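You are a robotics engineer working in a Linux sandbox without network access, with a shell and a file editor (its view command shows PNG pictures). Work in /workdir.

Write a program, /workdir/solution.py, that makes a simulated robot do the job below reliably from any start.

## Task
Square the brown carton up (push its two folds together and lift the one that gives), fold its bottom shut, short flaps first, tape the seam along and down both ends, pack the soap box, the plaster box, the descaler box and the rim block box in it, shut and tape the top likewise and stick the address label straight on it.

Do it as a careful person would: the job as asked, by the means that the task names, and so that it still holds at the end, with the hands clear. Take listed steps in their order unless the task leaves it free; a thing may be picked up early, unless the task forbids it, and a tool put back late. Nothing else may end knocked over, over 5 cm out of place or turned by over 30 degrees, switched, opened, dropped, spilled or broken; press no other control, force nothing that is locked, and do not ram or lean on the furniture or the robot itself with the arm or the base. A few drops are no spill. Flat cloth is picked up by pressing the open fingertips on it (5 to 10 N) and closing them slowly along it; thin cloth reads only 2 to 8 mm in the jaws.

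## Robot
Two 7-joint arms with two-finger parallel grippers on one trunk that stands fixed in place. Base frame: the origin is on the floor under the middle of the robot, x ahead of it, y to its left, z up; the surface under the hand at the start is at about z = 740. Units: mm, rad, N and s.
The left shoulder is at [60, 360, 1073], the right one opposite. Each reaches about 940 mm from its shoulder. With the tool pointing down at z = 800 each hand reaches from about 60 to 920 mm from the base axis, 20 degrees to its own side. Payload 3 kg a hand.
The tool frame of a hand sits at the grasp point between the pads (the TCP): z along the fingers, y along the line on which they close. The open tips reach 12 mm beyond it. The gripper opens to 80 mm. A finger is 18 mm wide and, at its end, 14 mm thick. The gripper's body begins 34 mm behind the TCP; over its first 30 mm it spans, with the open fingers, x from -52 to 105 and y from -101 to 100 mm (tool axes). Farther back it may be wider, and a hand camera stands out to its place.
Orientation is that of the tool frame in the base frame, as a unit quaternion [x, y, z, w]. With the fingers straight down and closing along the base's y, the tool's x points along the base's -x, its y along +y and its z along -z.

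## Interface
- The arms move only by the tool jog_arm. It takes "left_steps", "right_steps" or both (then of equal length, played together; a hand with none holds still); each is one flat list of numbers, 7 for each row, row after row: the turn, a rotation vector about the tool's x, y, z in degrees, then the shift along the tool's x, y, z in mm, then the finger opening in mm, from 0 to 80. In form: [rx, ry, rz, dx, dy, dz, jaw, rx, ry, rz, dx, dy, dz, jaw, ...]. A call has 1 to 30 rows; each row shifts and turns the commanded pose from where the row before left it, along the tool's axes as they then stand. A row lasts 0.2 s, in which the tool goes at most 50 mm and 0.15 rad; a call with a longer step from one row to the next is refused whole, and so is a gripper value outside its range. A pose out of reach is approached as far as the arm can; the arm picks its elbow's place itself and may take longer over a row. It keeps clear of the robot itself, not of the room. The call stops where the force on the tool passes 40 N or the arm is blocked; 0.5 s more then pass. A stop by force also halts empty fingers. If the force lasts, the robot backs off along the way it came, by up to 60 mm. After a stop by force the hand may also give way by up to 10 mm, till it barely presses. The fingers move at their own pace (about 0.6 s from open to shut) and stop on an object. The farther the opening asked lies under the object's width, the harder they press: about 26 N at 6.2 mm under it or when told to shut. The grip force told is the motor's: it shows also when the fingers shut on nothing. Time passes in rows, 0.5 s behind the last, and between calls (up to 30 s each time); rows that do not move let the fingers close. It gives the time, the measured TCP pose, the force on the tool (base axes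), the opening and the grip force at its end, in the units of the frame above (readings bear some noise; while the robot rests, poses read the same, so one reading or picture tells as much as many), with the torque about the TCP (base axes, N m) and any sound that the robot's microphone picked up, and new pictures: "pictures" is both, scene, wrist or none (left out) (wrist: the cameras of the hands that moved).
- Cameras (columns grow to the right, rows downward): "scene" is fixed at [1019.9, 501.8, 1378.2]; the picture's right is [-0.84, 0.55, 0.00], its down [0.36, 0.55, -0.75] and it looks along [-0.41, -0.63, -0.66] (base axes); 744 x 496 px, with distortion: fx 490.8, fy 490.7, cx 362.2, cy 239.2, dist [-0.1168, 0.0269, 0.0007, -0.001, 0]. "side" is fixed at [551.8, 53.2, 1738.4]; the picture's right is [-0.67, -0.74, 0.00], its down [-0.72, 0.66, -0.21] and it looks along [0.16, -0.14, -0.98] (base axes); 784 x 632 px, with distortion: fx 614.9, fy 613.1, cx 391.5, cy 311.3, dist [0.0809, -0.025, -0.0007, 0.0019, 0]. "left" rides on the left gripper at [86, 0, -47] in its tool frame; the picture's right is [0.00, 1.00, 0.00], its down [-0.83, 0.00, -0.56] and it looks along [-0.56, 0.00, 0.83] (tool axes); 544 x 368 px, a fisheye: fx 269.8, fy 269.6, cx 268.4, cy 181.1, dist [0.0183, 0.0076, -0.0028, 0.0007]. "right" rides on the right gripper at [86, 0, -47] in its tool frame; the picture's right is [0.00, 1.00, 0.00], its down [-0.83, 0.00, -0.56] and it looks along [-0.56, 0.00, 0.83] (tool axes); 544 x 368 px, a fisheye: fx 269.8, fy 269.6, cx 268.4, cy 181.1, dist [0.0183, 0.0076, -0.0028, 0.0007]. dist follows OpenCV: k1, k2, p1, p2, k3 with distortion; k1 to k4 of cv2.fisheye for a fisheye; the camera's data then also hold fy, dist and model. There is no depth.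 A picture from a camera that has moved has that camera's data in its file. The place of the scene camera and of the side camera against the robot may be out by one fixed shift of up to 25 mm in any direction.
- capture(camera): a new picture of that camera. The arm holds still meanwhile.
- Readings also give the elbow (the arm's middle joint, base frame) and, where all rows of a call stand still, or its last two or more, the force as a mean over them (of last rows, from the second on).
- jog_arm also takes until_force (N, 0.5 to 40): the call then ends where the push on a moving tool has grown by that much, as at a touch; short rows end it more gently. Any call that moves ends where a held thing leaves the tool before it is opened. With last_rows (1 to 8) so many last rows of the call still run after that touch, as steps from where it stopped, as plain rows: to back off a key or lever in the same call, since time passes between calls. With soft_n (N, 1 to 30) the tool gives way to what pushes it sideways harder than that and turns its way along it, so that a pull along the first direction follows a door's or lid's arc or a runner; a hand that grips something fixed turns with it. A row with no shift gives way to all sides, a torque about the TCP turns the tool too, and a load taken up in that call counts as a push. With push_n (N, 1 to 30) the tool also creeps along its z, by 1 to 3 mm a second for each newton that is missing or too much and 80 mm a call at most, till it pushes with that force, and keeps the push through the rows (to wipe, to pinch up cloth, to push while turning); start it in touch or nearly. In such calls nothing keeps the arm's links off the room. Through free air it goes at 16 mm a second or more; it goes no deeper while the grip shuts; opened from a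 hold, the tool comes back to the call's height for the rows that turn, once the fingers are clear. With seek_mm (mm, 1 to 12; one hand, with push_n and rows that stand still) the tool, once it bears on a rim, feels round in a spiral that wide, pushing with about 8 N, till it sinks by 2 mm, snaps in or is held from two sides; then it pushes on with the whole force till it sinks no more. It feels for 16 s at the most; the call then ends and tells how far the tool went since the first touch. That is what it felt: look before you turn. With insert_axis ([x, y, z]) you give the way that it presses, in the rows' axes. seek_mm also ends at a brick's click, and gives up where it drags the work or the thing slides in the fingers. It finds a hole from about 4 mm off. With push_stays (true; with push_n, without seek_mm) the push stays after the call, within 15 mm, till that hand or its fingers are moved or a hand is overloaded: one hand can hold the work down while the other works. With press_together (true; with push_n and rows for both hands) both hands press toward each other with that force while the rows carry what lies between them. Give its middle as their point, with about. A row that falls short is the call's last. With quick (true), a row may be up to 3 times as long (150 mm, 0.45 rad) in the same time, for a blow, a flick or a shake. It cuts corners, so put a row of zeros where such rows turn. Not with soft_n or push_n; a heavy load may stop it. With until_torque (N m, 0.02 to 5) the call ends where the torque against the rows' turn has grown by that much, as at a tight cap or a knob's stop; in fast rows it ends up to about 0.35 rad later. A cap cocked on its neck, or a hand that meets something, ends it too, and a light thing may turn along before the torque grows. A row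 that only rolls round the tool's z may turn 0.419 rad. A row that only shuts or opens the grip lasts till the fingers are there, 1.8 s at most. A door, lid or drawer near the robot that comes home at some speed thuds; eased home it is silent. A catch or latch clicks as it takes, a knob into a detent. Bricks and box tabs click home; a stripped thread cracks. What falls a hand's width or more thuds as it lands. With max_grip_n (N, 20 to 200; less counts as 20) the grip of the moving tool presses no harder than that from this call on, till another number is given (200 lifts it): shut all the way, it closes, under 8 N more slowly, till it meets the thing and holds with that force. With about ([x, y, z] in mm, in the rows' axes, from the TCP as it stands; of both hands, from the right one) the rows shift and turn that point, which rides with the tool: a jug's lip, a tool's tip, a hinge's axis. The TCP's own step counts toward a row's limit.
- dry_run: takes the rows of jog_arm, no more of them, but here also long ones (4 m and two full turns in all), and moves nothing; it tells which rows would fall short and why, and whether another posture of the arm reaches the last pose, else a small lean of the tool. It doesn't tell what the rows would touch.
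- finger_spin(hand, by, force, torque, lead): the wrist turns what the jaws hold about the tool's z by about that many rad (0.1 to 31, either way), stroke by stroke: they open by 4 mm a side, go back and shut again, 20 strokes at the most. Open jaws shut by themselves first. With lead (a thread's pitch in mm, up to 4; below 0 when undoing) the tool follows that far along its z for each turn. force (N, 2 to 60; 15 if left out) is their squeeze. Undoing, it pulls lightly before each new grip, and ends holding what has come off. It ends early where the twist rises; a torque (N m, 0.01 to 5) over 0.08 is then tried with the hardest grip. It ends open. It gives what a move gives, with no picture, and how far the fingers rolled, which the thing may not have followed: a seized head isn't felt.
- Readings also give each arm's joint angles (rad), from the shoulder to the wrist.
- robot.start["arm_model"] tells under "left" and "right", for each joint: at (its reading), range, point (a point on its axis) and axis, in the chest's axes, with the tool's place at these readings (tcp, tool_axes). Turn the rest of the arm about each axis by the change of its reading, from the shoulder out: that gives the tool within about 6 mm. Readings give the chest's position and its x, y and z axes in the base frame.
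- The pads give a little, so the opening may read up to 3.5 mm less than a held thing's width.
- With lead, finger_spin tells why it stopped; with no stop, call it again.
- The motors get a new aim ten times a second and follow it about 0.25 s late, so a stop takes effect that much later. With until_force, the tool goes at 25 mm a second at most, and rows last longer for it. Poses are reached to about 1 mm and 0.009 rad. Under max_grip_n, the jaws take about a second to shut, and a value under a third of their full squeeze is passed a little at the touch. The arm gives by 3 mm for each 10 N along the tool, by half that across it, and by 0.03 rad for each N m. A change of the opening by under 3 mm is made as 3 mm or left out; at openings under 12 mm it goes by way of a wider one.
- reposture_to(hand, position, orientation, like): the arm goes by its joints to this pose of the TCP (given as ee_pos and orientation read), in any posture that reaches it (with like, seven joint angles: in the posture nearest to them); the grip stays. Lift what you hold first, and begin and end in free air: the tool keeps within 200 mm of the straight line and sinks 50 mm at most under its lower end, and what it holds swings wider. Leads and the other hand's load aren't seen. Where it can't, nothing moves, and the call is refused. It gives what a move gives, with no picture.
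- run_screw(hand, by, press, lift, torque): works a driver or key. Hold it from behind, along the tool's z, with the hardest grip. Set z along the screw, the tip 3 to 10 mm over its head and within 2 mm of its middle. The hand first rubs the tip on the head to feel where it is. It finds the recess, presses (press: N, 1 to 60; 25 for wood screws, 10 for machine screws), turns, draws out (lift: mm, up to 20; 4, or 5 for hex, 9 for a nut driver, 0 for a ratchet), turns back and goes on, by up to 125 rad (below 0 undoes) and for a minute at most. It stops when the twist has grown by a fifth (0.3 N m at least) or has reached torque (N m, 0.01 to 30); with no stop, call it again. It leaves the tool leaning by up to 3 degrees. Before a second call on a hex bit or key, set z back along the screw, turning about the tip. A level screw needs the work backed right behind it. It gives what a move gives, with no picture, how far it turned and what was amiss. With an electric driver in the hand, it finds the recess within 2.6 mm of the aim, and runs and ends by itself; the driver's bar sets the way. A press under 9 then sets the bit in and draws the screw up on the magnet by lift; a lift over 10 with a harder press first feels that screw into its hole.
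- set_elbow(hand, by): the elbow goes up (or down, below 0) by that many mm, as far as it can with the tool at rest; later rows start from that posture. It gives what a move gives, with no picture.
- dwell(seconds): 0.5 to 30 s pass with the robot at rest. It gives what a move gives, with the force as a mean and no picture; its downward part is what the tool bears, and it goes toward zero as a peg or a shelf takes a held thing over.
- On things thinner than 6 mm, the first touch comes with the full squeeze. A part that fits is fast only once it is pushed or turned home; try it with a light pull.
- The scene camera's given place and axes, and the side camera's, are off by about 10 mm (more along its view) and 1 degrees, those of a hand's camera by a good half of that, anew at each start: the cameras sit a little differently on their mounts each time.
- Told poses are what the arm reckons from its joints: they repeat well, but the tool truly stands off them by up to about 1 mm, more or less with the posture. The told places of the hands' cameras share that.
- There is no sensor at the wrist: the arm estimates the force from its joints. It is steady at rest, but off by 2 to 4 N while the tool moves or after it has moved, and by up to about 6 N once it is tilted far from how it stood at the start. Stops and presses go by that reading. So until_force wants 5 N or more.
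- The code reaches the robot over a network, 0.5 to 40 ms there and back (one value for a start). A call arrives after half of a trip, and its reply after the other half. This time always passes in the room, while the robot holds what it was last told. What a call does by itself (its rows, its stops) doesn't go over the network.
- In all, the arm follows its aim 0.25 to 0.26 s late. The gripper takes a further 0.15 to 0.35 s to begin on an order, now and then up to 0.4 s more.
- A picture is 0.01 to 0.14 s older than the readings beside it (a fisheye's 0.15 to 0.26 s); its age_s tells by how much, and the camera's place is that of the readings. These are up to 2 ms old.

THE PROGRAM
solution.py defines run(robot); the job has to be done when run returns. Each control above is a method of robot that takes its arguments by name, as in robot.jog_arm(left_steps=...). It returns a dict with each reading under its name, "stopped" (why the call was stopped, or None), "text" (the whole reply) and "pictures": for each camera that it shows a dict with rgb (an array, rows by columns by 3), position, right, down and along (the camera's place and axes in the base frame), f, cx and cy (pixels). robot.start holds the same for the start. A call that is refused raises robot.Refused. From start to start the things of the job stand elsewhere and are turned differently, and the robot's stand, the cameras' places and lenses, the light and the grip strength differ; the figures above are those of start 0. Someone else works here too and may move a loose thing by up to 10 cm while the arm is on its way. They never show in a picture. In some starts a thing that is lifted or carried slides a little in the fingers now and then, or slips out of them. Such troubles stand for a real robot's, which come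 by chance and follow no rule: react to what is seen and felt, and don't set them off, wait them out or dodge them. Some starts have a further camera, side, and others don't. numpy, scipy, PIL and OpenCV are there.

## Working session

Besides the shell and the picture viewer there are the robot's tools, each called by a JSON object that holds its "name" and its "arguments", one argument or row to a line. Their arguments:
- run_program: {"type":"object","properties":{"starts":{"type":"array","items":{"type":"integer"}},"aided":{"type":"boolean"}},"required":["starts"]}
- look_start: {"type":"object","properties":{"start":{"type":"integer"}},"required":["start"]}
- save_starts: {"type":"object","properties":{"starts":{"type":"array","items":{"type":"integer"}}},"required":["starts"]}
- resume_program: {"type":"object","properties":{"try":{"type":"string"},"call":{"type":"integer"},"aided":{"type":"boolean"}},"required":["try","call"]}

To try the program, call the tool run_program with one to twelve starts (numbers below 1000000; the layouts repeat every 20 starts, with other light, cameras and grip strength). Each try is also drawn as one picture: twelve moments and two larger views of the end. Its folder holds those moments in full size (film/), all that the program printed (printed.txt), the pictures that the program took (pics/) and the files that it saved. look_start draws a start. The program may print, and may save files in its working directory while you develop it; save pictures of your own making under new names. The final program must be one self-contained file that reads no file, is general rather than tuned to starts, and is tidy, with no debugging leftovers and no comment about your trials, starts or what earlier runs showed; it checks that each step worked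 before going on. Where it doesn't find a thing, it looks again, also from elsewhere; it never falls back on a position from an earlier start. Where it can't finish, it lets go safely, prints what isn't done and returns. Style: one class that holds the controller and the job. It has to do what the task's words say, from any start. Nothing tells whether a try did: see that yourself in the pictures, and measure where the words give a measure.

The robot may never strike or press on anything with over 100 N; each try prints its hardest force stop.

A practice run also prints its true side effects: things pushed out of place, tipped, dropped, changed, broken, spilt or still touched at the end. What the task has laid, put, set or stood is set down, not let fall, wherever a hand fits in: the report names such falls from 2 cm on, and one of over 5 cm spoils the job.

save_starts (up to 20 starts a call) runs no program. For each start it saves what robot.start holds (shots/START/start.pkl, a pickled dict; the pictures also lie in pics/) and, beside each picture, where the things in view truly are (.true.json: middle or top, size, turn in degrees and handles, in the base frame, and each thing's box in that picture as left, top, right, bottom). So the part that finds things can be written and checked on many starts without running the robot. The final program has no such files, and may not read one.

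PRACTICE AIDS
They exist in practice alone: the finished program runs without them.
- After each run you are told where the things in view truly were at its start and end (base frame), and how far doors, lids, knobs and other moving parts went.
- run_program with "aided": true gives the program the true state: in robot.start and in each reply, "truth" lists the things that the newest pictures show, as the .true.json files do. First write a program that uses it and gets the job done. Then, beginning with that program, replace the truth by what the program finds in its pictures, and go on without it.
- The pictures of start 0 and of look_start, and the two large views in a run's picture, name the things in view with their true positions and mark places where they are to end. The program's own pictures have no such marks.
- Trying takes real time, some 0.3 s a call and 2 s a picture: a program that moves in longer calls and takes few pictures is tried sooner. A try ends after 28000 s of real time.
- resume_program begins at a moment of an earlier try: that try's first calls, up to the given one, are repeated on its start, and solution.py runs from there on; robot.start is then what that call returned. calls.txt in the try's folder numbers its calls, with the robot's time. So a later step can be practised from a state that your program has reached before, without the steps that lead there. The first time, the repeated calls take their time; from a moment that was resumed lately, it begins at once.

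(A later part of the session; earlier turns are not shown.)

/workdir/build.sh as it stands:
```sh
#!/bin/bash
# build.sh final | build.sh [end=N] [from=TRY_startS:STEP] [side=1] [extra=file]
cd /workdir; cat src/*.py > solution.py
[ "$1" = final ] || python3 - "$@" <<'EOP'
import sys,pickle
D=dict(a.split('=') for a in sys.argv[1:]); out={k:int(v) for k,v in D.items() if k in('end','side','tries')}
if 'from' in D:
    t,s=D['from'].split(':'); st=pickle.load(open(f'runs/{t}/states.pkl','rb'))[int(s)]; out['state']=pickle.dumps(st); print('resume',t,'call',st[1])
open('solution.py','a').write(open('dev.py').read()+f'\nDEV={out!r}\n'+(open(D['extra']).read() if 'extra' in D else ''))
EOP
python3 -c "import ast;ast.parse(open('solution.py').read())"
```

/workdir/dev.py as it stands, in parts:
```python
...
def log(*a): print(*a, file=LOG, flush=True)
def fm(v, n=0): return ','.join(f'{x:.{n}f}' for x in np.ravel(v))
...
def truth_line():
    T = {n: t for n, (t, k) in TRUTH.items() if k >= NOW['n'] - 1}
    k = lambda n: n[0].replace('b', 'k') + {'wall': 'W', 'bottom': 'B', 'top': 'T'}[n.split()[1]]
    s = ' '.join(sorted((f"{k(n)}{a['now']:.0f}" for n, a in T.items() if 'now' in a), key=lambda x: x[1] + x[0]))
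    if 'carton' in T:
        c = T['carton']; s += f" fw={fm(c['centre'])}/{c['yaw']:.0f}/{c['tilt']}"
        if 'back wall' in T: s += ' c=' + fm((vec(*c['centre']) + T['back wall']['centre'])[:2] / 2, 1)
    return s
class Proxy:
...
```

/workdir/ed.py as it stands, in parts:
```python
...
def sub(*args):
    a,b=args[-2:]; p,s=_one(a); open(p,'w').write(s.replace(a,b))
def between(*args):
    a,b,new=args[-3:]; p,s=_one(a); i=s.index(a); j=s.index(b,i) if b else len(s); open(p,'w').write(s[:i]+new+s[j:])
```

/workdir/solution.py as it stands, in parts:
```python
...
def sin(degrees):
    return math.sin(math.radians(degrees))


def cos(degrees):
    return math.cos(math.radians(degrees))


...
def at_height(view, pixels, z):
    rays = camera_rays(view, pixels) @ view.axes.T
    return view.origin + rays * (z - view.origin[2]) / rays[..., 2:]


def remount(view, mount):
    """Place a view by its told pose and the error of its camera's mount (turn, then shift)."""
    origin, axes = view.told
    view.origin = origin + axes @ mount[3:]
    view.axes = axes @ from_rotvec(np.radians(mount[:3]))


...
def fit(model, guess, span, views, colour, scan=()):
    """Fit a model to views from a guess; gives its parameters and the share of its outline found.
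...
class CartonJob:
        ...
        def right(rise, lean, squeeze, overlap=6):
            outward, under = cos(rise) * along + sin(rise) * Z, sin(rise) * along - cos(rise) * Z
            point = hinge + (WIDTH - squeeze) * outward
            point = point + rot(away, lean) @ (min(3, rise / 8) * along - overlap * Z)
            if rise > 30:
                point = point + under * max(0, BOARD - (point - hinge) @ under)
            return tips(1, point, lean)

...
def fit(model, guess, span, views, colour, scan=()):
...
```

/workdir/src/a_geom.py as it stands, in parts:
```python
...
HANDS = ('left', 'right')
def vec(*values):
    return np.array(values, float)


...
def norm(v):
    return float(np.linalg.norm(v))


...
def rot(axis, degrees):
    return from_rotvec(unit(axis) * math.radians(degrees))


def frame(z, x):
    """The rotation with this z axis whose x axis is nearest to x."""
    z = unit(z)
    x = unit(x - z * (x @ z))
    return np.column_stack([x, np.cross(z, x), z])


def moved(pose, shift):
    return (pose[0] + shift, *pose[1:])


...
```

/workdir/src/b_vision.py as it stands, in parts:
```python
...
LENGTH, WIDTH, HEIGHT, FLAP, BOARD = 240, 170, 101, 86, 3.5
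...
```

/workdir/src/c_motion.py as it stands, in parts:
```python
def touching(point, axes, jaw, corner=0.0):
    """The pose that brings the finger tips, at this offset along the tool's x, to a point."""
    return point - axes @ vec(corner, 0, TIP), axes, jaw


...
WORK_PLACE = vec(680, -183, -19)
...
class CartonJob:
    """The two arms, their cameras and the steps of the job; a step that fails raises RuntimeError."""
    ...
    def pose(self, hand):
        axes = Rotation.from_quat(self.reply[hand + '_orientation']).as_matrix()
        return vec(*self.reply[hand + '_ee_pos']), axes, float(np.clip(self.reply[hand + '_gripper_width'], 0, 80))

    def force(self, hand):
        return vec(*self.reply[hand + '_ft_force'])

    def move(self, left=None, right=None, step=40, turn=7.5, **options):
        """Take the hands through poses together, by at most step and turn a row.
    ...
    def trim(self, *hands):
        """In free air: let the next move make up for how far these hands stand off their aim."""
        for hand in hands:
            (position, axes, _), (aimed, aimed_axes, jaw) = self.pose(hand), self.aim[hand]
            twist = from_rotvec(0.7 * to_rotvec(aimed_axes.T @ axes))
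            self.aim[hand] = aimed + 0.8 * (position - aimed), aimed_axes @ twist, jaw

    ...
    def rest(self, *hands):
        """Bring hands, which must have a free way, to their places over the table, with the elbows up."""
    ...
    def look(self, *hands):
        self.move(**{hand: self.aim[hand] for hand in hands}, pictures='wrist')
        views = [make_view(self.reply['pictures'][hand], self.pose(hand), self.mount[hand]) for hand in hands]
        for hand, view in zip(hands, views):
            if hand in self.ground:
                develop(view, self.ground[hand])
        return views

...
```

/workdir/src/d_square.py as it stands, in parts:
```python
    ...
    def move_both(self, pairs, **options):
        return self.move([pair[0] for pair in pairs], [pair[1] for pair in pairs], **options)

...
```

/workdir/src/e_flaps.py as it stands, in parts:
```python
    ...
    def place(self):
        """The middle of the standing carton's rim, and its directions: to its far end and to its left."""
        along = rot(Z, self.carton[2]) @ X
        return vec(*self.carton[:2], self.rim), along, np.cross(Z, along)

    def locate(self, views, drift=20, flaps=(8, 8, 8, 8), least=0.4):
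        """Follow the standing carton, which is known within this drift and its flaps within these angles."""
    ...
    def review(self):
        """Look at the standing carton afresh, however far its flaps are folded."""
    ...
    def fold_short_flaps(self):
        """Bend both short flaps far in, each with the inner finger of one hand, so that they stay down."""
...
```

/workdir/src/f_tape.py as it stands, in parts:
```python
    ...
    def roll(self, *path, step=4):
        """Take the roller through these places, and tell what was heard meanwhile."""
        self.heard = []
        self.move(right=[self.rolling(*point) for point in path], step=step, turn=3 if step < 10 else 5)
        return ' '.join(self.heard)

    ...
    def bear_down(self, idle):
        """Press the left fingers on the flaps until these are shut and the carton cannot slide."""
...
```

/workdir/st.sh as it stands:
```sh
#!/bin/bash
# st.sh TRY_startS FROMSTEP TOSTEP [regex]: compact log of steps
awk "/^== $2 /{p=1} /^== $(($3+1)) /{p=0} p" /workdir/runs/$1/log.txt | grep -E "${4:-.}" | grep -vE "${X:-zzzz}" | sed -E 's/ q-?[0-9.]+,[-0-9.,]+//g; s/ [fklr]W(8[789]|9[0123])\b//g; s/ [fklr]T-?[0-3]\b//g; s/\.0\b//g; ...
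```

```bash
cd /workdir && grep -v '^\[' runs/092_start103/log.txt | sed -E 's/ [fklr][BWT][-0-9]+//g' | cut -c1-200
```

```text
start L 673.8,-136.8,943.6 0.4,2.1,17.7 R 400.1,-104.4,1035.0 -0.7,0.5,-4.9 T 0.02,0.15,-0.05 fw=715,-107,876/162/90 c=685.0,-188.5
0 L 673.9,-136.8,943.6 0.4,2.0,17.4 R 403.3,-105.1,1034.8 0.9,1.9,-4.2 T 0.02,0.17,0.01 fw=715,-107,876/162/90 c=685.0,-188.5
1 L 674.0,-136.8,943.6 0.4,2.0,17.5 R 406.5,-105.8,1034.5 0.3,0.6,-5.0 T 0.07,0.14,0.07 fw=715,-107,876/162/90 c=685.0,-188.5
2 L 673.8,-136.8,943.6 0.5,1.8,17.5 R 408.0,-106.1,1034.6 -2.5,2.0,-5.7 T 0.21,0.65,0.14 fw=715,-107,876/162/90 c=685.0,-188.5
3 L 673.8,-136.8,943.6 0.4,1.8,17.1 R 410.4,-107.2,1034.3 -3.6,3.4,-6.5 T 0.39,0.59,-0.08 fw=716,-107,876/163/90 c=686.5,-189.0
4 L 673.8,-136.8,943.6 0.6,1.3,16.5 R 413.0,-108.0,1034.0 -5.2,4.1,-3.3 T 0.18,0.61,-0.26 fw=717,-107,876/163/90 c=689.0,-189.5
5 L 673.8,-136.8,943.6 0.7,0.8,16.1 R 416.5,-109.1,1034.1 -3.0,2.9,-6.3 T 0.36,0.51,-0.11 fw=719,-107,876/164/90 c=692.5,-189.5
6 L 673.8,-136.8,943.6 1.1,0.7,16.6 R 419.4,-109.9,1033.9 -4.6,2.3,-5.4 T 0.31,0.48,0.02 fw=721,-107,876/165/90 c=695.0,-190.0
7 L 673.9,-136.8,943.6 0.7,0.4,16.1 R 422.3,-110.8,1034.6 -6.7,2.3,-6.2 T 0.42,0.69,-0.08 fw=722,-107,876/165/90 c=696.5,-190.0
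8 L 673.9,-136.8,943.6 1.1,1.3,16.6 R 425.0,-111.8,1034.0 -4.1,1.0,-4.5 T 0.36,0.65,0.15 fw=725,-108,876/165/90 c=700.0,-191.0
9 L 673.8,-136.8,943.6 1.0,1.3,16.3 R 428.3,-112.2,1034.3 -4.5,2.7,-5.0 T 0.27,0.79,0.06 fw=727,-108,876/166/90 c=703.0,-191.5
10 L 673.8,-136.8,943.6 1.1,0.9,16.1 R 430.7,-113.5,1034.1 -4.9,3.2,-4.1 T 0.26,0.75,0.14 fw=730,-108,876/166/90 c=706.5,-191.5
```

View /workdir/runs/092_start103/film/11_327s.png

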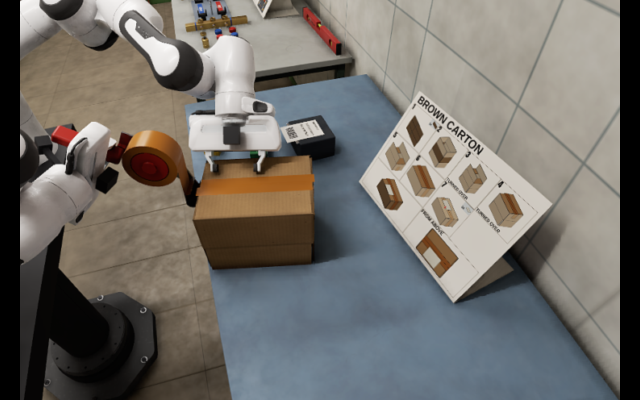

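```bash
cd /workdir && cat > x2.py <<'EOF'
def run(robot):
    job = CartonJob(Proxy(robot)); NOW['n']=141
    job.aim['right']=(*job.pose('right')[:2],0); job.aim['left']=(*job.pose('left')[:2],80)
    job.rim=926.5; job.carton=vec(685,-188.5,-18,90,90,90,90,90)
    def st(tag):
        r=job.robot.capture(camera='scene')
        log(tag,'L',fm(job.pose('left')[0],1),fm(job.force('left'),1),truth_line())
        c=(vec(*TRUTH['carton'][0]['centre'])+TRUTH['back wall'][0]['centre'])/2; job.carton[:3]=c[0],c[1],TRUTH['carton'][0]['yaw']-180
    centre,along,left=job.place()
    job.move(right=moved(job.aim['right'],-15*along)); st('start')
    for lean,jaw in ((45,80),(35,80),(25,80),(15,80),(45,50),(25,50)):
        def holder(x,y,up): return touching(centre+x*along+y*left+up*Z, rot(along,-lean)@frame(-Z,left), jaw, 9)
        job.move(moved(job.aim['left'],25*Z)); centre,along,left=job.place()
        job.move([holder(-20,40,15)]*3); job.trim('left'); idle=job.force('left')[2]
        job.move(holder(-20,40,-5),step=3); job.bear_down(idle); st(f'lean {lean} {jaw} press')
        job.move(moved(job.aim['left'],-12*along),step=3); st('  pull')
        job.move(moved(job.aim['left'],12*along),step=3); st('  push')
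EOF
./build.sh extra=x2.py
```

```text
(no output)
```

{"name": "resume_program", "arguments": {
  "try": "091_start103",
  "call": 141,
  "aided": true
}}

```text
start 103: the program ran to its end; ended at 364 s after 55 calls; force stops 0; side effects: supplies front bottom is still touched; supplies gun is still touched; picture: runs/093_start103/film.png
truly, at the start (base frame, mm): brown carton middle [738.0, -201.0, 742.0], turned -91.0 degrees; soap box middle [785.0, 3.0, 755.0], turned -68.0 degrees; brown carton inside top [693.0, -201.0, 828.0], turned -91.0 degrees; plaster box middle [767.0, 138.0, 753.0], turned -103.0 degrees; descaler box middle [666.0, 27.0, 757.0], turned -90.0 degrees; rim block box middle [640.0, 200.0, 756.0], turned -115.0 degrees; address label middle [895.0, 99.0, 815.0], turned -88.0 degrees; brown carton back bottom flap middle [641.0, -370.0, 752.0], turned to 0.0 degrees (shut 90.0, open 0.0); brown carton right bottom flap middle [644.0, -405.0, 745.0], turned to -0.0 degrees (shut 90.0, open 0.0); brown carton back wall middle [734.0, -371.0, 752.0], turned to 178.0 degrees (shut 90.0, open 0.0); brown carton front bottom flap middle [644.0, -200.0, 742.0], turned to 0.0 degrees (shut 90.0, open 0.0); brown carton right wall middle [734.0, -407.0, 745.0], turned to 2.0 degrees (shut 90.0, open 0.0); brown carton left bottom flap middle [648.0, -165.0, 749.0], turned to 0.0 degrees (shut 90.0, open 0.0); brown carton left wall middle [738.0, -166.0, 749.0], turned to 2.0 degrees (shut 90.0, open 0.0); brown carton back top flap middle [828.0, -373.0, 752.0], turned to 0.0 degrees (shut 90.0, open 0.0); brown carton right top flap middle [824.0, -408.0, 745.0], turned to -0.0 degrees (shut 90.0, open 0.0)
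truly, at the end (base frame, mm): brown carton middle [712.0, -105.0, 876.0], turned 162.0 degrees; brown carton inside top [685.0, -188.0, 921.0], turned 162.0 degrees; plaster box middle [767.0, 138.0, 753.0], turned -103.0 degrees; descaler box middle [666.0, 27.0, 757.0], turned -90.0 degrees; rim block box middle [640.0, 200.0, 756.0], turned -115.0 degrees; address label middle [895.0, 99.0, 815.0], turned -88.0 degrees; brown carton front bottom flap middle [699.0, -146.0, 927.0], turned to 90.3 degrees (shut 90.0, open 0.0); brown carton right bottom flap middle [607.0, -164.0, 923.0], turned to 90.0 degrees (shut 90.0, open 0.0); red tape gun middle [436.0, -118.0, 1027.0], turned -17.0 degrees; brown carton back bottom flap middle [666.0, -227.0, 927.0], turned to 90.2 degrees (shut 90.0, open 0.0); brown carton left bottom flap middle [758.0, -209.0, 923.0], turned to 90.0 degrees (shut 90.0, open 0.0); brown carton right wall middle [566.0, -150.0, 876.0], turned to 87.7 degrees (shut 90.0, open 0.0); brown carton back wall middle [652.0, -268.0, 876.0], turned to 92.3 degrees (shut 90.0, open 0.0); brown carton left wall middle [798.0, -224.0, 876.0], turned to 87.7 degrees (shut 90.0, open 0.0); brown carton front top flap middle [712.0, -105.0, 783.0], turned to -0.6 degrees (shut 90.0, open 0.0); brown carton right top flap middle [567.0, -150.0, 787.0], turned to 1.2 degrees (shut 90.0, open 0.0)
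truly, parts that move: brown carton back bottom flap turns from 90 (shut) to 0 (open) degrees: 0 at the start, 0 to 90.3 on the way, 90.2 at the end; brown carton right bottom flap turns from 90 (shut) to 0 (open) degrees: -0 at the start, -0 to 90.1 on the way, 90 at the end; brown carton back wall turns from 90 (shut) to 0 (open) degrees: 178 at the start, 92.3 to 178 on the way, 92.3 at the end; brown carton front bottom flap turns from 90 (shut) to 0 (open) degrees: 0 at the start, 0 to 90.3 on the way, 90.3 at the end; brown carton right wall turns from 90 (shut) to 0 (open) degrees: 2 at the start, 2 to 87.7 on the way, 87.7 at the end; brown carton left bottom flap turns from 90 (shut) to 0 (open) degrees: 0 at the start, 0 to 90 on the way, 90 at the end; brown carton left wall turns from 90 (shut) to 0 (open) degrees: 2 at the start, 2 to 87.7 on the way, 87.7 at the end; brown carton back top flap turns from 90 (shut) to 0 (open) degrees: 0 at the start, 0 to 1.3 on the way, 1.1 at the end
```

```bash
cd /workdir && grep -v '^\[' runs/093_start103/log.txt | sed -E 's/ [fklr][BWT][-0-9]+//g' | cut -c1-200
```

```text
start L 674.1,-136.7,943.6 0.9,1.7,16.1 fw=715,-107,876/162/90 c=685.0,-188.5
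lean 45 80 press L 678.3,-142.7,943.6 -2.0,1.7,17.9 fw=715,-107,876/162/90 c=685.0,-188.5
  pull L 670.0,-138.2,943.5 7.4,-1.6,15.9 fw=706,-103,876/163/90 c=677.0,-184.5
  push L 677.4,-142.5,943.8 -6.7,5.2,18.2 fw=714,-107,876/162/90 c=684.0,-188.5
lean 35 80 press L 677.1,-145.1,943.8 -4.2,2.3,18.4 fw=714,-107,876/162/90 c=684.5,-188.5
  pull L 668.9,-140.1,943.8 5.3,-1.5,17.0 fw=706,-102,876/163/90 c=676.5,-184.0
  push L 676.6,-143.8,943.7 -4.7,3.6,19.3 fw=713,-106,876/162/90 c=683.5,-187.5
lean 25 80 press L 675.6,-146.0,943.5 -3.3,3.2,19.2 fw=713,-106,876/162/90 c=684.0,-187.5
  pull L 668.3,-142.6,943.8 7.3,-2.3,18.0 fw=706,-102,877/163/90 c=677.0,-184.0
  push L 675.3,-146.4,943.7 -6.6,3.0,20.6 fw=713,-106,876/162/90 c=683.5,-187.5
lean 15 80 press L 675.8,-148.9,943.0 -0.6,0.6,17.5 fw=714,-105,876/162/90 c=684.5,-187.0
  pull L 666.7,-145.5,942.9 6.5,-2.9,18.5 fw=705,-102,876/162/90 c=675.5,-183.5
  push L 674.4,-149.1,942.9 -6.1,2.8,20.3 fw=713,-106,876/162/90 c=683.5,-187.5
lean 45 50 press L 678.1,-141.5,943.5 -2.6,1.9,18.1 fw=713,-105,876/162/90 c=683.5,-186.5
  pull L 669.1,-137.7,943.5 5.9,-2.0,16.8 fw=705,-101,876/162/90 c=675.5,-183.0
  push L 677.2,-141.6,943.7 -4.9,4.0,17.9 fw=713,-105,876/162/90 c=683.0,-187.0
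lean 25 50 press L 675.2,-146.4,943.7 -0.6,0.0,19.7 fw=713,-105,876/162/90 c=683.5,-186.5
  pull L 667.0,-142.6,943.7 7.6,-1.8,19.2 fw=705,-101,876/162/90 c=675.5,-183.0
  push L 673.9,-146.6,943.6 -6.9,4.3,20.1 fw=712,-105,876/162/90 c=682.0,-186.5
```

```bash
cd /workdir
cat > /tmp/e.py <<'EOF'
from ed import sub, between
between('''        """Press the tape down the near wall, gently''', '''        self.roll((-160, -40, 50), (-190, -20, 55), step=8)''',
'''        """Dab the tape down the near wall, ever deeper as the carton may give way, and tilt the blade into it."""
        self.roll((-135, 25, 40), (-156, 25, 34), (-156, -9, 27), step=10)
        for x, z in ((-129, -9), (-125, -20), (-121, -30), (-117, -39), (-113, -46)):
            self.roll((x - 20, z, 27), step=10)
            if 'snap' in self.roll((x, z, 27), (x - 12, z, 27), step=4) and z < -30:
                break
        self.roll((-135, -42, 27), (-112, -42, 27))
        for tilt in (35, 45, 55):
            if 'snap' in self.roll((-112, -42, tilt)):
                break
''')
sub('''            deeper = max(1.3 * high, (19 - force) / 2)''','''            deeper = max(1.3 * high, (22 - force) / 2)''')
sub('''        self.carton[4:] = 90
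        self.locate(self.look('left'), 8, (3, 0, 3, 0), 0.3)
''','''        self.carton[4:] = 90
        way = self.misplacement()[0]
        way = way * (abs(way) > 12) * self.place()[1]
        self.move(moved(self.aim['left'], way), step=3)
        self.carton[:2] += way[:2] / 2
        self.locate(self.look('left'), 8 + norm(way) / 2, (3, 0, 3, 0), 0.3)
''')
sub('''        """Press both long flaps shut near the carton's near end, with a left finger on each."""''',
'''        """Press both long flaps shut with a left finger on each, and so drag the carton in reach of the gun."""''')
between('''    def straighten(self):''','''    def fold_short_flaps(self):''','''    def misplacement(self):
        """The way from the carton to where the tape gun reaches both of its ends: along it, across it and round."""
        return (WORK_PLACE - self.carton[:3]) @ rot(Z, self.carton[2])

    def straighten(self):
        """Slide the standing carton sideways and round, between both hands, into line with the work place."""
        def clamp(place, depth, up=0):
            along, left, _ = rot(Z, place[2]).T
            point = vec(*place[:2], self.rim - 28 + up) - 55 * along
            return [touching(point + side * (WIDTH / 2 + BOARD - depth) * left,
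                             rot(along, -52 * side) @ frame(-Z, side * left), 80, -9) for side in (1, -1)]

        if norm(self.misplacement()[1:] / (13, 4)) < 1:
            return
        start, goal = self.carton[:3].copy(), WORK_PLACE - self.misplacement()[0] * rot(Z, WORK_PLACE[2]) @ X
        self.rest(*HANDS)
        self.move_both([clamp(start, -50, 170), clamp(start, -35, 40)])
        self.trim(*HANDS)
        self.move(*clamp(start, -10), step=15)
        self.move(*clamp(start, 7), step=3)
        self.move_both([clamp(start + part * (goal - start), 7) for part in (0.5, 1)], step=6, turn=1.5)
        self.move(*clamp(goal, -10), step=5)
        self.move_both([clamp(goal, -35, 40), clamp(goal, -50, 170)], step=25)
        self.carton[:3] = goal
        self.rest(*HANDS)
        self.review()
        if norm(self.misplacement()[1:] / (13, 4)) > 1.4:
            raise RuntimeError('the carton does not slide into place')

''')
sub("        way = (WORK_PLACE - centre)[:2] @ along[:2]\n","        way = self.misplacement()[0]\n")
EOF
cat ed.py; python3 /tmp/e.py; sed -n '/def end_tape/,/def feel_top/p' src/f_tape.py; grep -n 'def fold_short_flaps' src/*.py
```

```text
import glob
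def _one(a):
    hits=[(p,s) for p in sorted(glob.glob('/workdir/src/*.py')) for s in [open(p).read()] for _ in range(s.count(a))]
    assert len(hits)==1,(len(hits),a); return hits[0]
def sub(*args):
    a,b=args[-2:]; p,s=_one(a); open(p,'w').write(s.replace(a,b))
def between(*args):
    a,b,new=args[-3:]; p,s=_one(a); i=s.index(a); j=s.index(b,i) if b else len(s); open(p,'w').write(s[:i]+new+s[j:])
    def end_tape(self):
        """Dab the tape down the near wall, ever deeper as the carton may give way, and tilt the blade into it."""
        self.roll((-135, 25, 40), (-156, 25, 34), (-156, -9, 27), step=10)
        for x, z in ((-129, -9), (-125, -20), (-121, -30), (-117, -39), (-113, -46)):
            self.roll((x - 20, z, 27), step=10)
            if 'snap' in self.roll((x, z, 27), (x - 12, z, 27), step=4) and z < -30:
                break
        self.roll((-135, -42, 27), (-112, -42, 27))
        for tilt in (35, 45, 55):
            if 'snap' in self.roll((-112, -42, tilt)):
                break
        self.roll((-160, -40, 50), (-190, -20, 55), step=8)

    def feel_top(self, x, tilt):
src/e_flaps.py:57:    def fold_short_flaps(self):
```

```bash
cd /workdir && cat > /tmp/e.py <<'EOF'
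from ed import sub, between
sub('''            self.roll((x - 20, z, 27), step=10)
            if 'snap' in self.roll((x, z, 27), (x - 12, z, 27), step=4) and z < -30:
                break
        self.roll((-135, -42, 27), (-112, -42, 27))
''','''            self.roll((-146, z, 27), step=10)
            if 'snap' in self.roll((x, z, 27), (x, z, 27), (-140, z, 27)) and z < -30:
                break
        self.roll((-140, -42, 27), (-112, -42, 27))
''')
EOF
python3 /tmp/e.py; ./build.sh from=091_start103:4 end=5 tries=2 side=1
```

```text
resume 091_start103 call 86
```

{"name": "resume_program", "arguments": {
  "try": "091_start103",
  "call": 86,
  "aided": true
}}

```text
start 103: the program ran to its end; ended at 354 s after 84 calls; force stops 0; side effects: none; picture: runs/094_start103/film.png
truly, at the start (base frame, mm): brown carton middle [738.0, -201.0, 742.0], turned -91.0 degrees; soap box middle [785.0, 3.0, 755.0], turned -68.0 degrees; brown carton inside top [693.0, -201.0, 828.0], turned -91.0 degrees; plaster box middle [767.0, 138.0, 753.0], turned -103.0 degrees; descaler box middle [666.0, 27.0, 757.0], turned -90.0 degrees; rim block box middle [640.0, 200.0, 756.0], turned -115.0 degrees; address label middle [895.0, 99.0, 815.0], turned -88.0 degrees; brown carton back bottom flap middle [641.0, -370.0, 752.0], turned to 0.0 degrees (shut 90.0, open 0.0); brown carton right bottom flap middle [644.0, -405.0, 745.0], turned to -0.0 degrees (shut 90.0, open 0.0); brown carton back wall middle [734.0, -371.0, 752.0], turned to 178.0 degrees (shut 90.0, open 0.0); brown carton front bottom flap middle [644.0, -200.0, 742.0], turned to 0.0 degrees (shut 90.0, open 0.0); brown carton right wall middle [734.0, -407.0, 745.0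], turned to 2.0 degrees (shut 90.0, open 0.0); brown carton left bottom flap middle [648.0, -165.0, 749.0], turned to 0.0 degrees (shut 90.0, open 0.0); brown carton left wall middle [738.0, -166.0, 749.0], turned to 2.0 degrees (shut 90.0, open 0.0); brown carton back top flap middle [828.0, -373.0, 752.0], turned to 0.0 degrees (shut 90.0, open 0.0); brown carton right top flap middle [824.0, -408.0, 745.0], turned to -0.0 degrees (shut 90.0, open 0.0)
truly, at the end (base frame, mm): brown carton middle [724.0, -111.0, 876.0], turned 161.0 degrees; soap box middle [785.0, 3.0, 755.0], turned -68.0 degrees; brown carton inside top [695.0, -193.0, 921.0], turned 161.0 degrees; plaster box middle [767.0, 138.0, 753.0], turned -103.0 degrees; descaler box middle [666.0, 27.0, 757.0], turned -90.0 degrees; rim block box middle [640.0, 200.0, 756.0], turned -115.0 degrees; address label middle [895.0, 99.0, 815.0], turned -88.0 degrees; brown carton back bottom flap middle [675.0, -232.0, 927.0], turned to 90.2 degrees (shut 90.0, open 0.0); brown carton back wall middle [661.0, -273.0, 876.0], turned to 92.3 degrees (shut 90.0, open 0.0); brown carton right bottom flap middle [617.0, -167.0, 923.0], turned to 90.0 degrees (shut 90.0, open 0.0); brown carton front bottom flap middle [710.0, -152.0, 927.0], turned to 90.3 degrees (shut 90.0, open 0.0); brown carton left bottom flap middle [767.0, -216.0, 923.0], turned to 90.0 degrees (shut 90.0, open 0.0); brown carton right wall middle [577.0, -152.0, 876.0], turned to 87.7 degrees (shut 90.0, open 0.0); brown carton back top flap middle [661.0, -273.0, 783.0], turned to 0.1 degrees (shut 90.0, open 0.0); brown carton left wall middle [807.0, -232.0, 876.0], turned to 87.7 degrees (shut 90.0, open 0.0); brown carton front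 top flap middle [724.0, -111.0, 783.0], turned to 0.9 degrees (shut 90.0, open 0.0)
truly, parts that move: brown carton back bottom flap turns from 90 (shut) to 0 (open) degrees: 0 at the start, -1.1 to 90.3 on the way, 90.2 at the end; brown carton right bottom flap turns from 90 (shut) to 0 (open) degrees: -0 at the start, -0 to 141.8 on the way, 90 at the end; brown carton back wall turns from 90 (shut) to 0 (open) degrees: 178 at the start, 53.5 to 178 on the way, 92.3 at the end; brown carton front bottom flap turns from 90 (shut) to 0 (open) degrees: 0 at the start, 0 to 90.3 on the way, 90.3 at the end; brown carton right wall turns from 90 (shut) to 0 (open) degrees: 2 at the start, 2 to 126.5 on the way, 87.7 at the end; brown carton left bottom flap turns from 90 (shut) to 0 (open) degrees: 0 at the start, 0 to 121.7 on the way, 90 at the end; brown carton left wall turns from 90 (shut) to 0 (open) degrees: 2 at the start, 2 to 126.5 on the way, 87.7 at the end; brown carton back top flap turns from 90 (shut) to 0 (open) degrees: 0 at the start, -1.4 to 2 on the way, 0.1 at the end
```

```bash
cd /workdir && W=150 ./st.sh 094_start103 4 4 'roll|end_tape|contrast|straighten|bear_down|creep|hold_flaps|FIT.*locate|TROUBLE' | sed -E 's/ [fklr]B(89|90)//g' | head -70
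```

```text
102 roll |r 778,-294,1220 F1,-0,-4 w22 fB37 kB44 h158 c=686,-187
103 roll |r 821,-241,1212 F2,-0,-4 w22 fB37 kB44 h158 c=686,-187
108 hold_flaps |l 629,-165,1071 F0,-0,0 w80 fB37 kB44 h158 c=686,-187
110 hold_flaps |l 630,-164,1070 F0,0,1 w80 fB37 kB44 h158 c=686,-187
  FIT9 locate 688.7,-189.2,-22.8,88.2,43.7,103.3,35,87.7 q0.66 fB37 kB44 h158 c=686,-187
111 hold_flaps |l 626,-171,943 F1,1,12 w22 h159 c=684.5,-190.5
112 bear_down |l 626,-171,943 F-0,1,17 w22 h159 c=684.5,-190.5
113 bear_down |l 626,-171,943 F-1,3,22 w22 h159 c=684.5,-190.5
114 hold_flaps |l 626,-171,943 F-1,3,22 w22 h159 c=684.5,-190.5
116 hold_flaps |l 626,-171,943 F-1,3,22 w22 h159 c=684.5,-190.5
  FIT10 locate 686,-194.3,-19.9,88,89.5,90,88.8,90 q0.79 h159 c=684.5,-190.5
117 hold_flaps |l 622,-171,944 F0,0,21 w22 h159 c=684,-192
118 roll |r 899,-270,1058 F1,-1,-5 w22 h159 c=684,-191.5
119 roll |r 884,-264,1058 F4,0,-4 w22 h159 c=684,-191.5
120 roll |r 884,-264,1058 F2,-0,-5 w22 ! heard: rip h159 c=684,-192
121 roll |r 884,-265,1067 F1,2,-4 w22 h159 c=684,-192
122 roll |r 884,-265,1067 F1,-0,-4 w22 h159 c=684,-192
123 roll |r 884,-264,1078 F1,-0,-6 w22 ! heard: rip h159 c=684,-192
124 roll |r 884,-265,1096 F2,0,-5 w22 ! heard: rip h159 c=684,-192
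125 roll |r 790,-230,1159 F2,0,-5 w22 h159 c=684,-192
  NOTE creep 7.6 3.4
128 roll |r 683,-192,1136 F6,-2,14 w22 ! heard: rip, rip, rip h159 c=684,-191.5
132 bear_down |l 675,-138,943 F1,0,20 w80 h159 c=684.5,-191
133 bear_down |l 675,-137,943 F0,1,23 w80 h159 c=684.5,-191
134 roll |r 522,-134,1104 F7,-2,8 w23 ! heard: rip, rip, rip h159 c=684.5,-190
135 roll |r 462,-112,1086 F2,0,3 w23 ! heard: rip, rip h159 c=684.5,-190
136 roll |r 394,-88,1034 F2,-0,-4 w22 h159 c=684.5,-190
137 roll |r 403,-91,1034 F0,1,-6 w22 h159 c=684.5,-190
138 roll |r 409,-93,1034 F3,1,-6 w22 ! heard: rip h159 c=684.5,-190.5
139 roll |r 403,-91,1023 F3,0,-5 w22 h159 c=684.5,-190.5
140 roll |r 409,-93,1024 F3,1,-6 w22 h159 c=686.5,-191
141 roll |r 403,-91,1013 F1,1,-3 w22 h159 c=686.5,-191
142 roll |r 409,-94,1013 F3,-0,-6 w22 ! heard: rip h159 c=686.5,-191.5
143 roll |r 403,-92,1004 F2,-1,-5 w22 h159 c=686.5,-191.5
144 roll |r 409,-95,1004 F3,0,-5 w22 h161 c=692.5,-193
145 roll |r 403,-92,997 F2,0,-4 w22 h161 c=692.5,-193
146 roll |r 409,-94,997 F3,-2,-5 w22 h161 c=693,-193
147 roll |r 432,-102,1001 F-7,4,-4 w23 h161 c=693.5,-193
148 roll |r 450,-109,1022 F-4,2,-7 w23 h161 c=693.5,-193
149 roll |r 475,-117,1044 F-2,1,-6 w23 ! heard: snap h161 c=693.5,-193
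150 roll |r 430,-101,1083 F1,-0,-8 w22 h161 c=693.5,-193
153 roll |r 505,-341,1232 F2,1,-6 w22 h161 c=692.5,-192
  FIT11 locate 693.8,-193.5,-18,89.4,89.5,90,88.8,90 q0.78 h161 c=692.5,-192
  NOTE contrast 14,14,14.2,14.1,14.2,14.1,13.5,14.4,15.6,15.9,15.3,13.7,14.5,14.9,14.8,14.5,13.9,11.8
  NOTE contrast 88.5,85.2,86.8,89,86.1,84.7,85.3,89.1,87.8,85.8,85.7,89.7,89.9,89,87.6,86.3,86.7,87
  NOTE contrast 51.4,49.5,48.1,47.7,46.6,46,44.1,43.4,41,38.1,37.7,36.5,33.6,32.7
```

```bash
cd /workdir && W=210 ./st.sh 091_start100 1 1 | sed -E 's/ [fklr][BT]-?[0-9]+//g' | sed -n 1,46p; for s in 101 102 103 104 106 107 108; do ./st.sh 091_start$s 1 1 'NOTE (touch|beside)' | tr '\n' ' '; echo; done
```

```text
== 1 square the carton up
15 find_flat |r 650,-291,1032 F0,3,-2 w80 kW178 lW2 rW2 fw=680,-180,742/-81/0 c=693.5,-264
16 find_flat |r 650,-290,1030 F0,3,-2 w80 kW178 lW2 rW2 fw=680,-180,742/-81/0 c=693.5,-264
17 find_flat |r 660,-169,1011 F-0,2,-0 w80 kW178 lW2 rW2 fw=680,-180,742/-81/0 c=693.5,-264
18 find_flat |r 660,-170,1010 F-0,1,-0 w80 kW178 lW2 rW2 fw=680,-180,742/-81/0 c=693.5,-264
19 rest |r 600,-420,1061 F1,1,-1 w80 kW178 lW2 rW2 fw=680,-180,742/-81/0 c=693.5,-264
  FIT1 find_flat 679.4,-179.4,-80.9,2 q0.97 kW178 lW2 rW2 fw=680,-180,742/-81/0 c=693.5,-264
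20 bring_flat |l 566,-63,842 F-0,-1,1 w50 |r 635,-491,844 F1,1,-2 w50 kW178 lW2 rW2 fw=680,-180,742/-81/0 c=693.5,-264
21 bring_flat |l 565,-63,807 F-2,-1,1 w50 |r 635,-492,809 F1,2,-3 w50 kW178 lW2 rW2 fw=680,-180,742/-81/0 c=693.5,-264
22 confirm_flat |l 565,-63,808 F-2,-1,1 w50 |r 635,-492,809 F1,2,-2 w50 kW178 lW2 rW2 fw=680,-180,742/-81/0 c=693.5,-264
23 bring_flat |l 566,-63,755 F-1,-1,3 w50 |r 636,-491,755 F-1,2,-1 w50 kW178 lW2 rW2 fw=680,-180,742/-81/0 c=693.5,-264
24 bring_flat |l 568,-70,754 F-3,9,4 w50 |r 633,-485,756 F2,-9,-1 w50 kW178 lW2 rW2 fw=682,-180,742/-81/0 c=694.5,-264
25 bring_flat |l 568,-51,754 F-0,9,2 w50 |r 566,-470,756 F0,-9,-2 w50 kW178 lW2 rW2 fw=663,-177,742/-90/0 c=662,-261.5
26 bring_flat |l 566,-44,882 F1,-2,1 w50 |r 566,-475,883 F0,0,-2 w50 kW178 lW2 rW2 fw=662,-176,742/-90/0 c=661.5,-260.5
27 rest |l 599,89,1060 F-1,-1,-0 w80 |r 599,-420,1060 F0,1,-1 w80 kW178 lW2 rW2 fw=662,-176,742/-90/0 c=661.5,-260.5
28 find_flat |r 650,-290,1030 F0,0,-2 w80 kW178 lW2 rW2 fw=662,-176,742/-90/0 c=661.5,-260.5
29 find_flat |r 650,-290,1030 F0,0,-2 w80 kW178 lW2 rW2 fw=662,-176,742/-90/0 c=661.5,-260.5
30 find_flat |r 660,-170,1010 F0,0,0 w80 kW178 lW2 rW2 fw=662,-176,742/-90/0 c=661.5,-260.5
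31 find_flat |r 660,-170,1010 F0,0,-0 w80 kW178 lW2 rW2 fw=662,-176,742/-90/0 c=661.5,-260.5
32 rest |r 600,-421,1060 F1,1,-2 w80 kW178 lW2 rW2 fw=662,-176,742/-90/0 c=661.5,-260.5
  FIT2 find_flat 661,-174.8,-90.2,2 q0.95 kW178 lW2 rW2 fw=662,-176,742/-90/0 c=661.5,-260.5
33 square_up |l 662,-36,807 F-1,-2,3 w50 |r 660,-482,808 F0,1,-0 w50 kW178 lW2 rW2 fw=662,-176,742/-90/0 c=661.5,-260.5
34 confirm_flat |l 662,-36,807 F-1,-2,3 w50 |r 660,-482,808 F0,1,0 w50 kW178 lW2 rW2 fw=662,-176,742/-90/0 c=661.5,-260.5
35 square_up |l 661,-36,758 F-1,-0,1 w50 |r 660,-482,759 F0,1,-2 w50 kW178 lW2 rW2 fw=662,-176,742/-90/0 c=661.5,-260.5
36 square_up STOP:row 3 (right hand): passed its limit at 40 N (the readings are from after the |l 661,-36,753 F-2,0,2 w50 |r 660,-483,753 F0,0,-1 w50 kW178 lW2 rW2 fw=662,-176,742/-90/0 c=661.5,-
  NOTE TROUBLE row 3 (right hand): passed its limit at 40 N (the readings are from after the stop)
37 withdraw |l 661,-33,1040 F-1,-2,2 w50 kW178 lW2 rW2 fw=662,-176,742/-90/0 c=661.5,-260.5
38 withdraw |r 660,-480,1040 F1,1,-1 w50 kW178 lW2 rW2 fw=662,-176,742/-90/0 c=661.5,-260.5
39 withdraw |l 661,-33,1040 F-2,-2,2 w50 |r 660,-480,1040 F0,1,-1 w50 kW178 lW2 rW2 fw=662,-176,742/-90/0 c=661.5,-260.5
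40 rest |l 600,91,1059 F-1,-1,-0 w80 |r 600,-420,1059 F-1,1,-0 w80 kW178 lW2 rW2 fw=662,-176,742/-90/0 c=661.5,-260.5
41 find_flat |r 650,-291,1032 F1,1,-1 w80 kW178 lW2 rW2 fw=662,-176,742/-90/0 c=661.5,-260.5
42 find_flat |r 649,-290,1032 F1,1,-2 w80 kW178 lW2 rW2 fw=662,-176,742/-90/0 c=661.5,-260.5
43 find_flat |r 659,-169,1011 F1,-1,-2 w80 kW178 lW2 rW2 fw=662,-176,742/-90/0 c=661.5,-260.5
44 find_flat |r 659,-169,1011 F1,-1,-2 w80 kW178 lW2 rW2 fw=662,-176,742/-90/0 c=661.5,-260.5
45 rest |r 600,-420,1061 F-1,1,-2 w80 kW178 lW2 rW2 fw=662,-176,742/-90/0 c=661.5,-260.5
  FIT3 find_flat 660.9,-174.7,-90.2,2 q0.95 kW178 lW2 rW2 fw=662,-176,742/-90/0 c=661.5,-260.5
46 square_up |l 662,-37,807 F-0,-2,1 w50 |r 660,-482,808 F-0,1,-1 w50 kW178 lW2 rW2 fw=662,-176,742/-90/0 c=661.5,-260.5
47 confirm_flat |l 662,-37,807 F-0,-2,1 w50 |r 660,-482,808 F-0,1,-1 w50 kW178 lW2 rW2 fw=662,-176,742/-90/0 c=661.5,-260.5
48 square_up |l 661,-36,757 F-2,-1,2 w50 |r 660,-483,760 F-1,1,-0 w50 kW178 lW2 rW2 fw=662,-176,742/-90/0 c=661.5,-260.5
49 square_up |l 662,-36,753 F-5,2,11 w50 |r 660,-483,753 F-1,0,4 w50 kW178 lW2 rW2 fw=662,-176,742/-90/0 c=661.5,-260.5
  NOTE touch 1.7,10.7,0.1,3.6
50 square_up |l 662,-36,753 F-4,1,14 w50 |r 660,-483,753 F-4,1,8 w50 kW178 lW2 rW2 fw=662,-176,742/-90/0 c=661.5,-260.5
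  NOTE touch 1.7,13.8,0.1,7.8
51 square_up |l 661,-35,753 F-2,-1,2 w50 |r 659,-483,757 F-0,1,-1 w50 kW178 lW2 rW2 fw=662,-176,742/-90/0 c=661.5,-260.5
  NOTE beside 1.6,2.1,3.8,-1.1
52 square_up |l 664,-46,753 F-3,20,4 w50 |r 659,-472,757 F0,-18,0 w50 kW178 lW2 rW2 fw=662,-175,742/-91/0 c=661.5,-260
  NOTE touch 1.7,11.5,-0,6.4   NOTE beside 1.8,1.1,3.6,-1.5 
  NOTE touch 1.7,7.8,-0,4.8   NOTE touch 1.7,11.5,-0,9.3   NOTE beside 2.3,-0.3,3.4,-1.9 
  NOTE touch 2.3,9.8,-0.3,3.6   NOTE touch 2.3,12.9,-0.4,8.3   NOTE beside 2.3,1.2,3.4,0.4 
  NOTE touch 2.1,9.4,0.1,4.9   NOTE touch 2.1,12.4,0.1,9.8   NOTE beside 3,0.9,4.2,0.7 
  NOTE touch 1.3,8.2,-0.3,5.5   NOTE touch 1.3,11.5,-0.3,9.7   NOTE beside 2,1.5,3.3,-0.2 
  NOTE touch 2.1,8.7,-0.1,4.8   NOTE touch 2.1,12.6,-0.2,8.7   NOTE beside 2.8,1.4,3.4,0 
  NOTE touch 2,13.2,-0,5.5   NOTE touch 2,16,-0,10   NOTE beside 1.8,3.3,2.7,-0.2 
```

```bash
cd /workdir && cat > /tmp/e.py <<'EOF'
from ed import sub, between
sub('''            self.move(*[moved(pose, -depth * Z) for pose in beside], step=3)''','''            self.move(*[moved(pose, -depth * Z) for pose in beside], step=1)''')
EOF
python3 /tmp/e.py
sed -i 's|^cd /workdir; cat src/\*.py > solution.py|cd /workdir; cat src/*.py > solution.py\n[ "$1" = final ] \&\& sed -i -E "/self\\.note\\(\|gun_truth\\(/d" solution.py|' build.sh; head -6 build.sh; ./build.sh final; grep -nE 'note|truth|TODO|debug' solution.py; python3 -m pyflakes solution.py; awk 'length>120{print FILENAME": "FNR": "length}' solution.py; wc solution.py
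python3 - <<'EOF'
import ast,re
s=open('/workdir/solution.py').read(); t=ast.parse(s)
names=set()
for n in ast.walk(t):
    if isinstance(n,ast.FunctionDef): names.add(n.name)
for n in t.body:
    if isinstance(n,ast.Assign):
        for x in ast.walk(n.targets[0]):
            if isinstance(x,ast.Name): names.add(x.id)
    if isinstance(n,(ast.Import,ast.ImportFrom)):
        for a in n.names: names.add(a.asname or a.name)
for n in names:
    if len(re.findall(r'\b'+n+r'\b',s))<2: print('unused',n)
for f in ast.walk(t):
    if isinstance(f,ast.FunctionDef):
        st={x.id for x in ast.walk(f) if isinstance(x,ast.Name) and isinstance(x.ctx,ast.Store)}|{a.arg for a in f.args.args}
        ld={x.id for x in ast.walk(f) if isinstance(x,ast.Name) and isinstance(x.ctx,ast.Load)}
        u=st-ld-{'_'}
        if u: print(f.name,u)
EOF
```

```text
#!/bin/bash
# build.sh final | build.sh [end=N] [from=TRY_startS:STEP] [side=1] [extra=file]
cd /workdir; cat src/*.py > solution.py
[ "$1" = final ] && sed -i -E "/self\.note\(|gun_truth\(/d" solution.py
[ "$1" = final ] || python3 - "$@" <<'EOP'
import sys,pickle
solution.py: 513: 123
solution.py: 778: 121
solution.py: 1219: 122
solution.py: 1374: 121
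 1575 10187 80616 solution.py
unused at_height
unused __init__
find_level {'self'}
python3.13: No module named pyflakes
```

```bash
cd /workdir && cat > /tmp/e.py <<'EOF'
from ed import sub, between
between('def at_height(','def remount(','')
sub('''        tracks.append((radius * np.cos(angles) + BOARD * np.sin(angles), radius * np.sin(angles) - BOARD * np.cos(angles)))
''','''        sines, cosines = np.sin(angles), np.cos(angles)
        tracks.append((radius * cosines + BOARD * sines, radius * sines - BOARD * cosines))
''')
sub('''        self.move_both([(left(rise, min(45, 7 + 0.8 * rise), 1), right(other, lean, 1, 8))
                        for rise, other, lean in ((12, 42, 17), (25, 48, 19), (38, 54, 22), (52, 58, 28), (64, 62, 35))],
                       step=10)
''','''        stages = (12, 42, 17), (25, 48, 19), (38, 54, 22), (52, 58, 28), (64, 62, 35)
        self.move_both([(left(rise, min(45, 7 + 0.8 * rise), 1), right(other, lean, 1, 8))
                        for rise, other, lean in stages], step=10)
''')
sub('''            point[2] = self.table + 16 + (end[2] - self.table) * sin(90 * part) + (start[2] - self.table) * cos(90 * part)
''','''            point[2] = self.table + 16 + (vec(start[2], end[2]) - self.table) @ (cos(90 * part), sin(90 * part))
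''')
sub('''        fits = [fit(model, (*(centre + x * along - 27 * left)[:2], self.carton[2] + 90), (12, 12, 10), views[:1], colour)
                for x in xs]
''','''        guesses = [(*(centre + x * along - 27 * left)[:2], self.carton[2] + 90) for x in xs]
        fits = [fit(model, guess, (12, 12, 10), views[:1], colour) for guess in guesses]
''')
EOF
python3 /tmp/e.py; ./build.sh final; awk 'length>120{print FILENAME": "FNR": "length}' solution.py; python3 -c "import solution"; cp solution.py final_095.py
```

```text
(no output)
```

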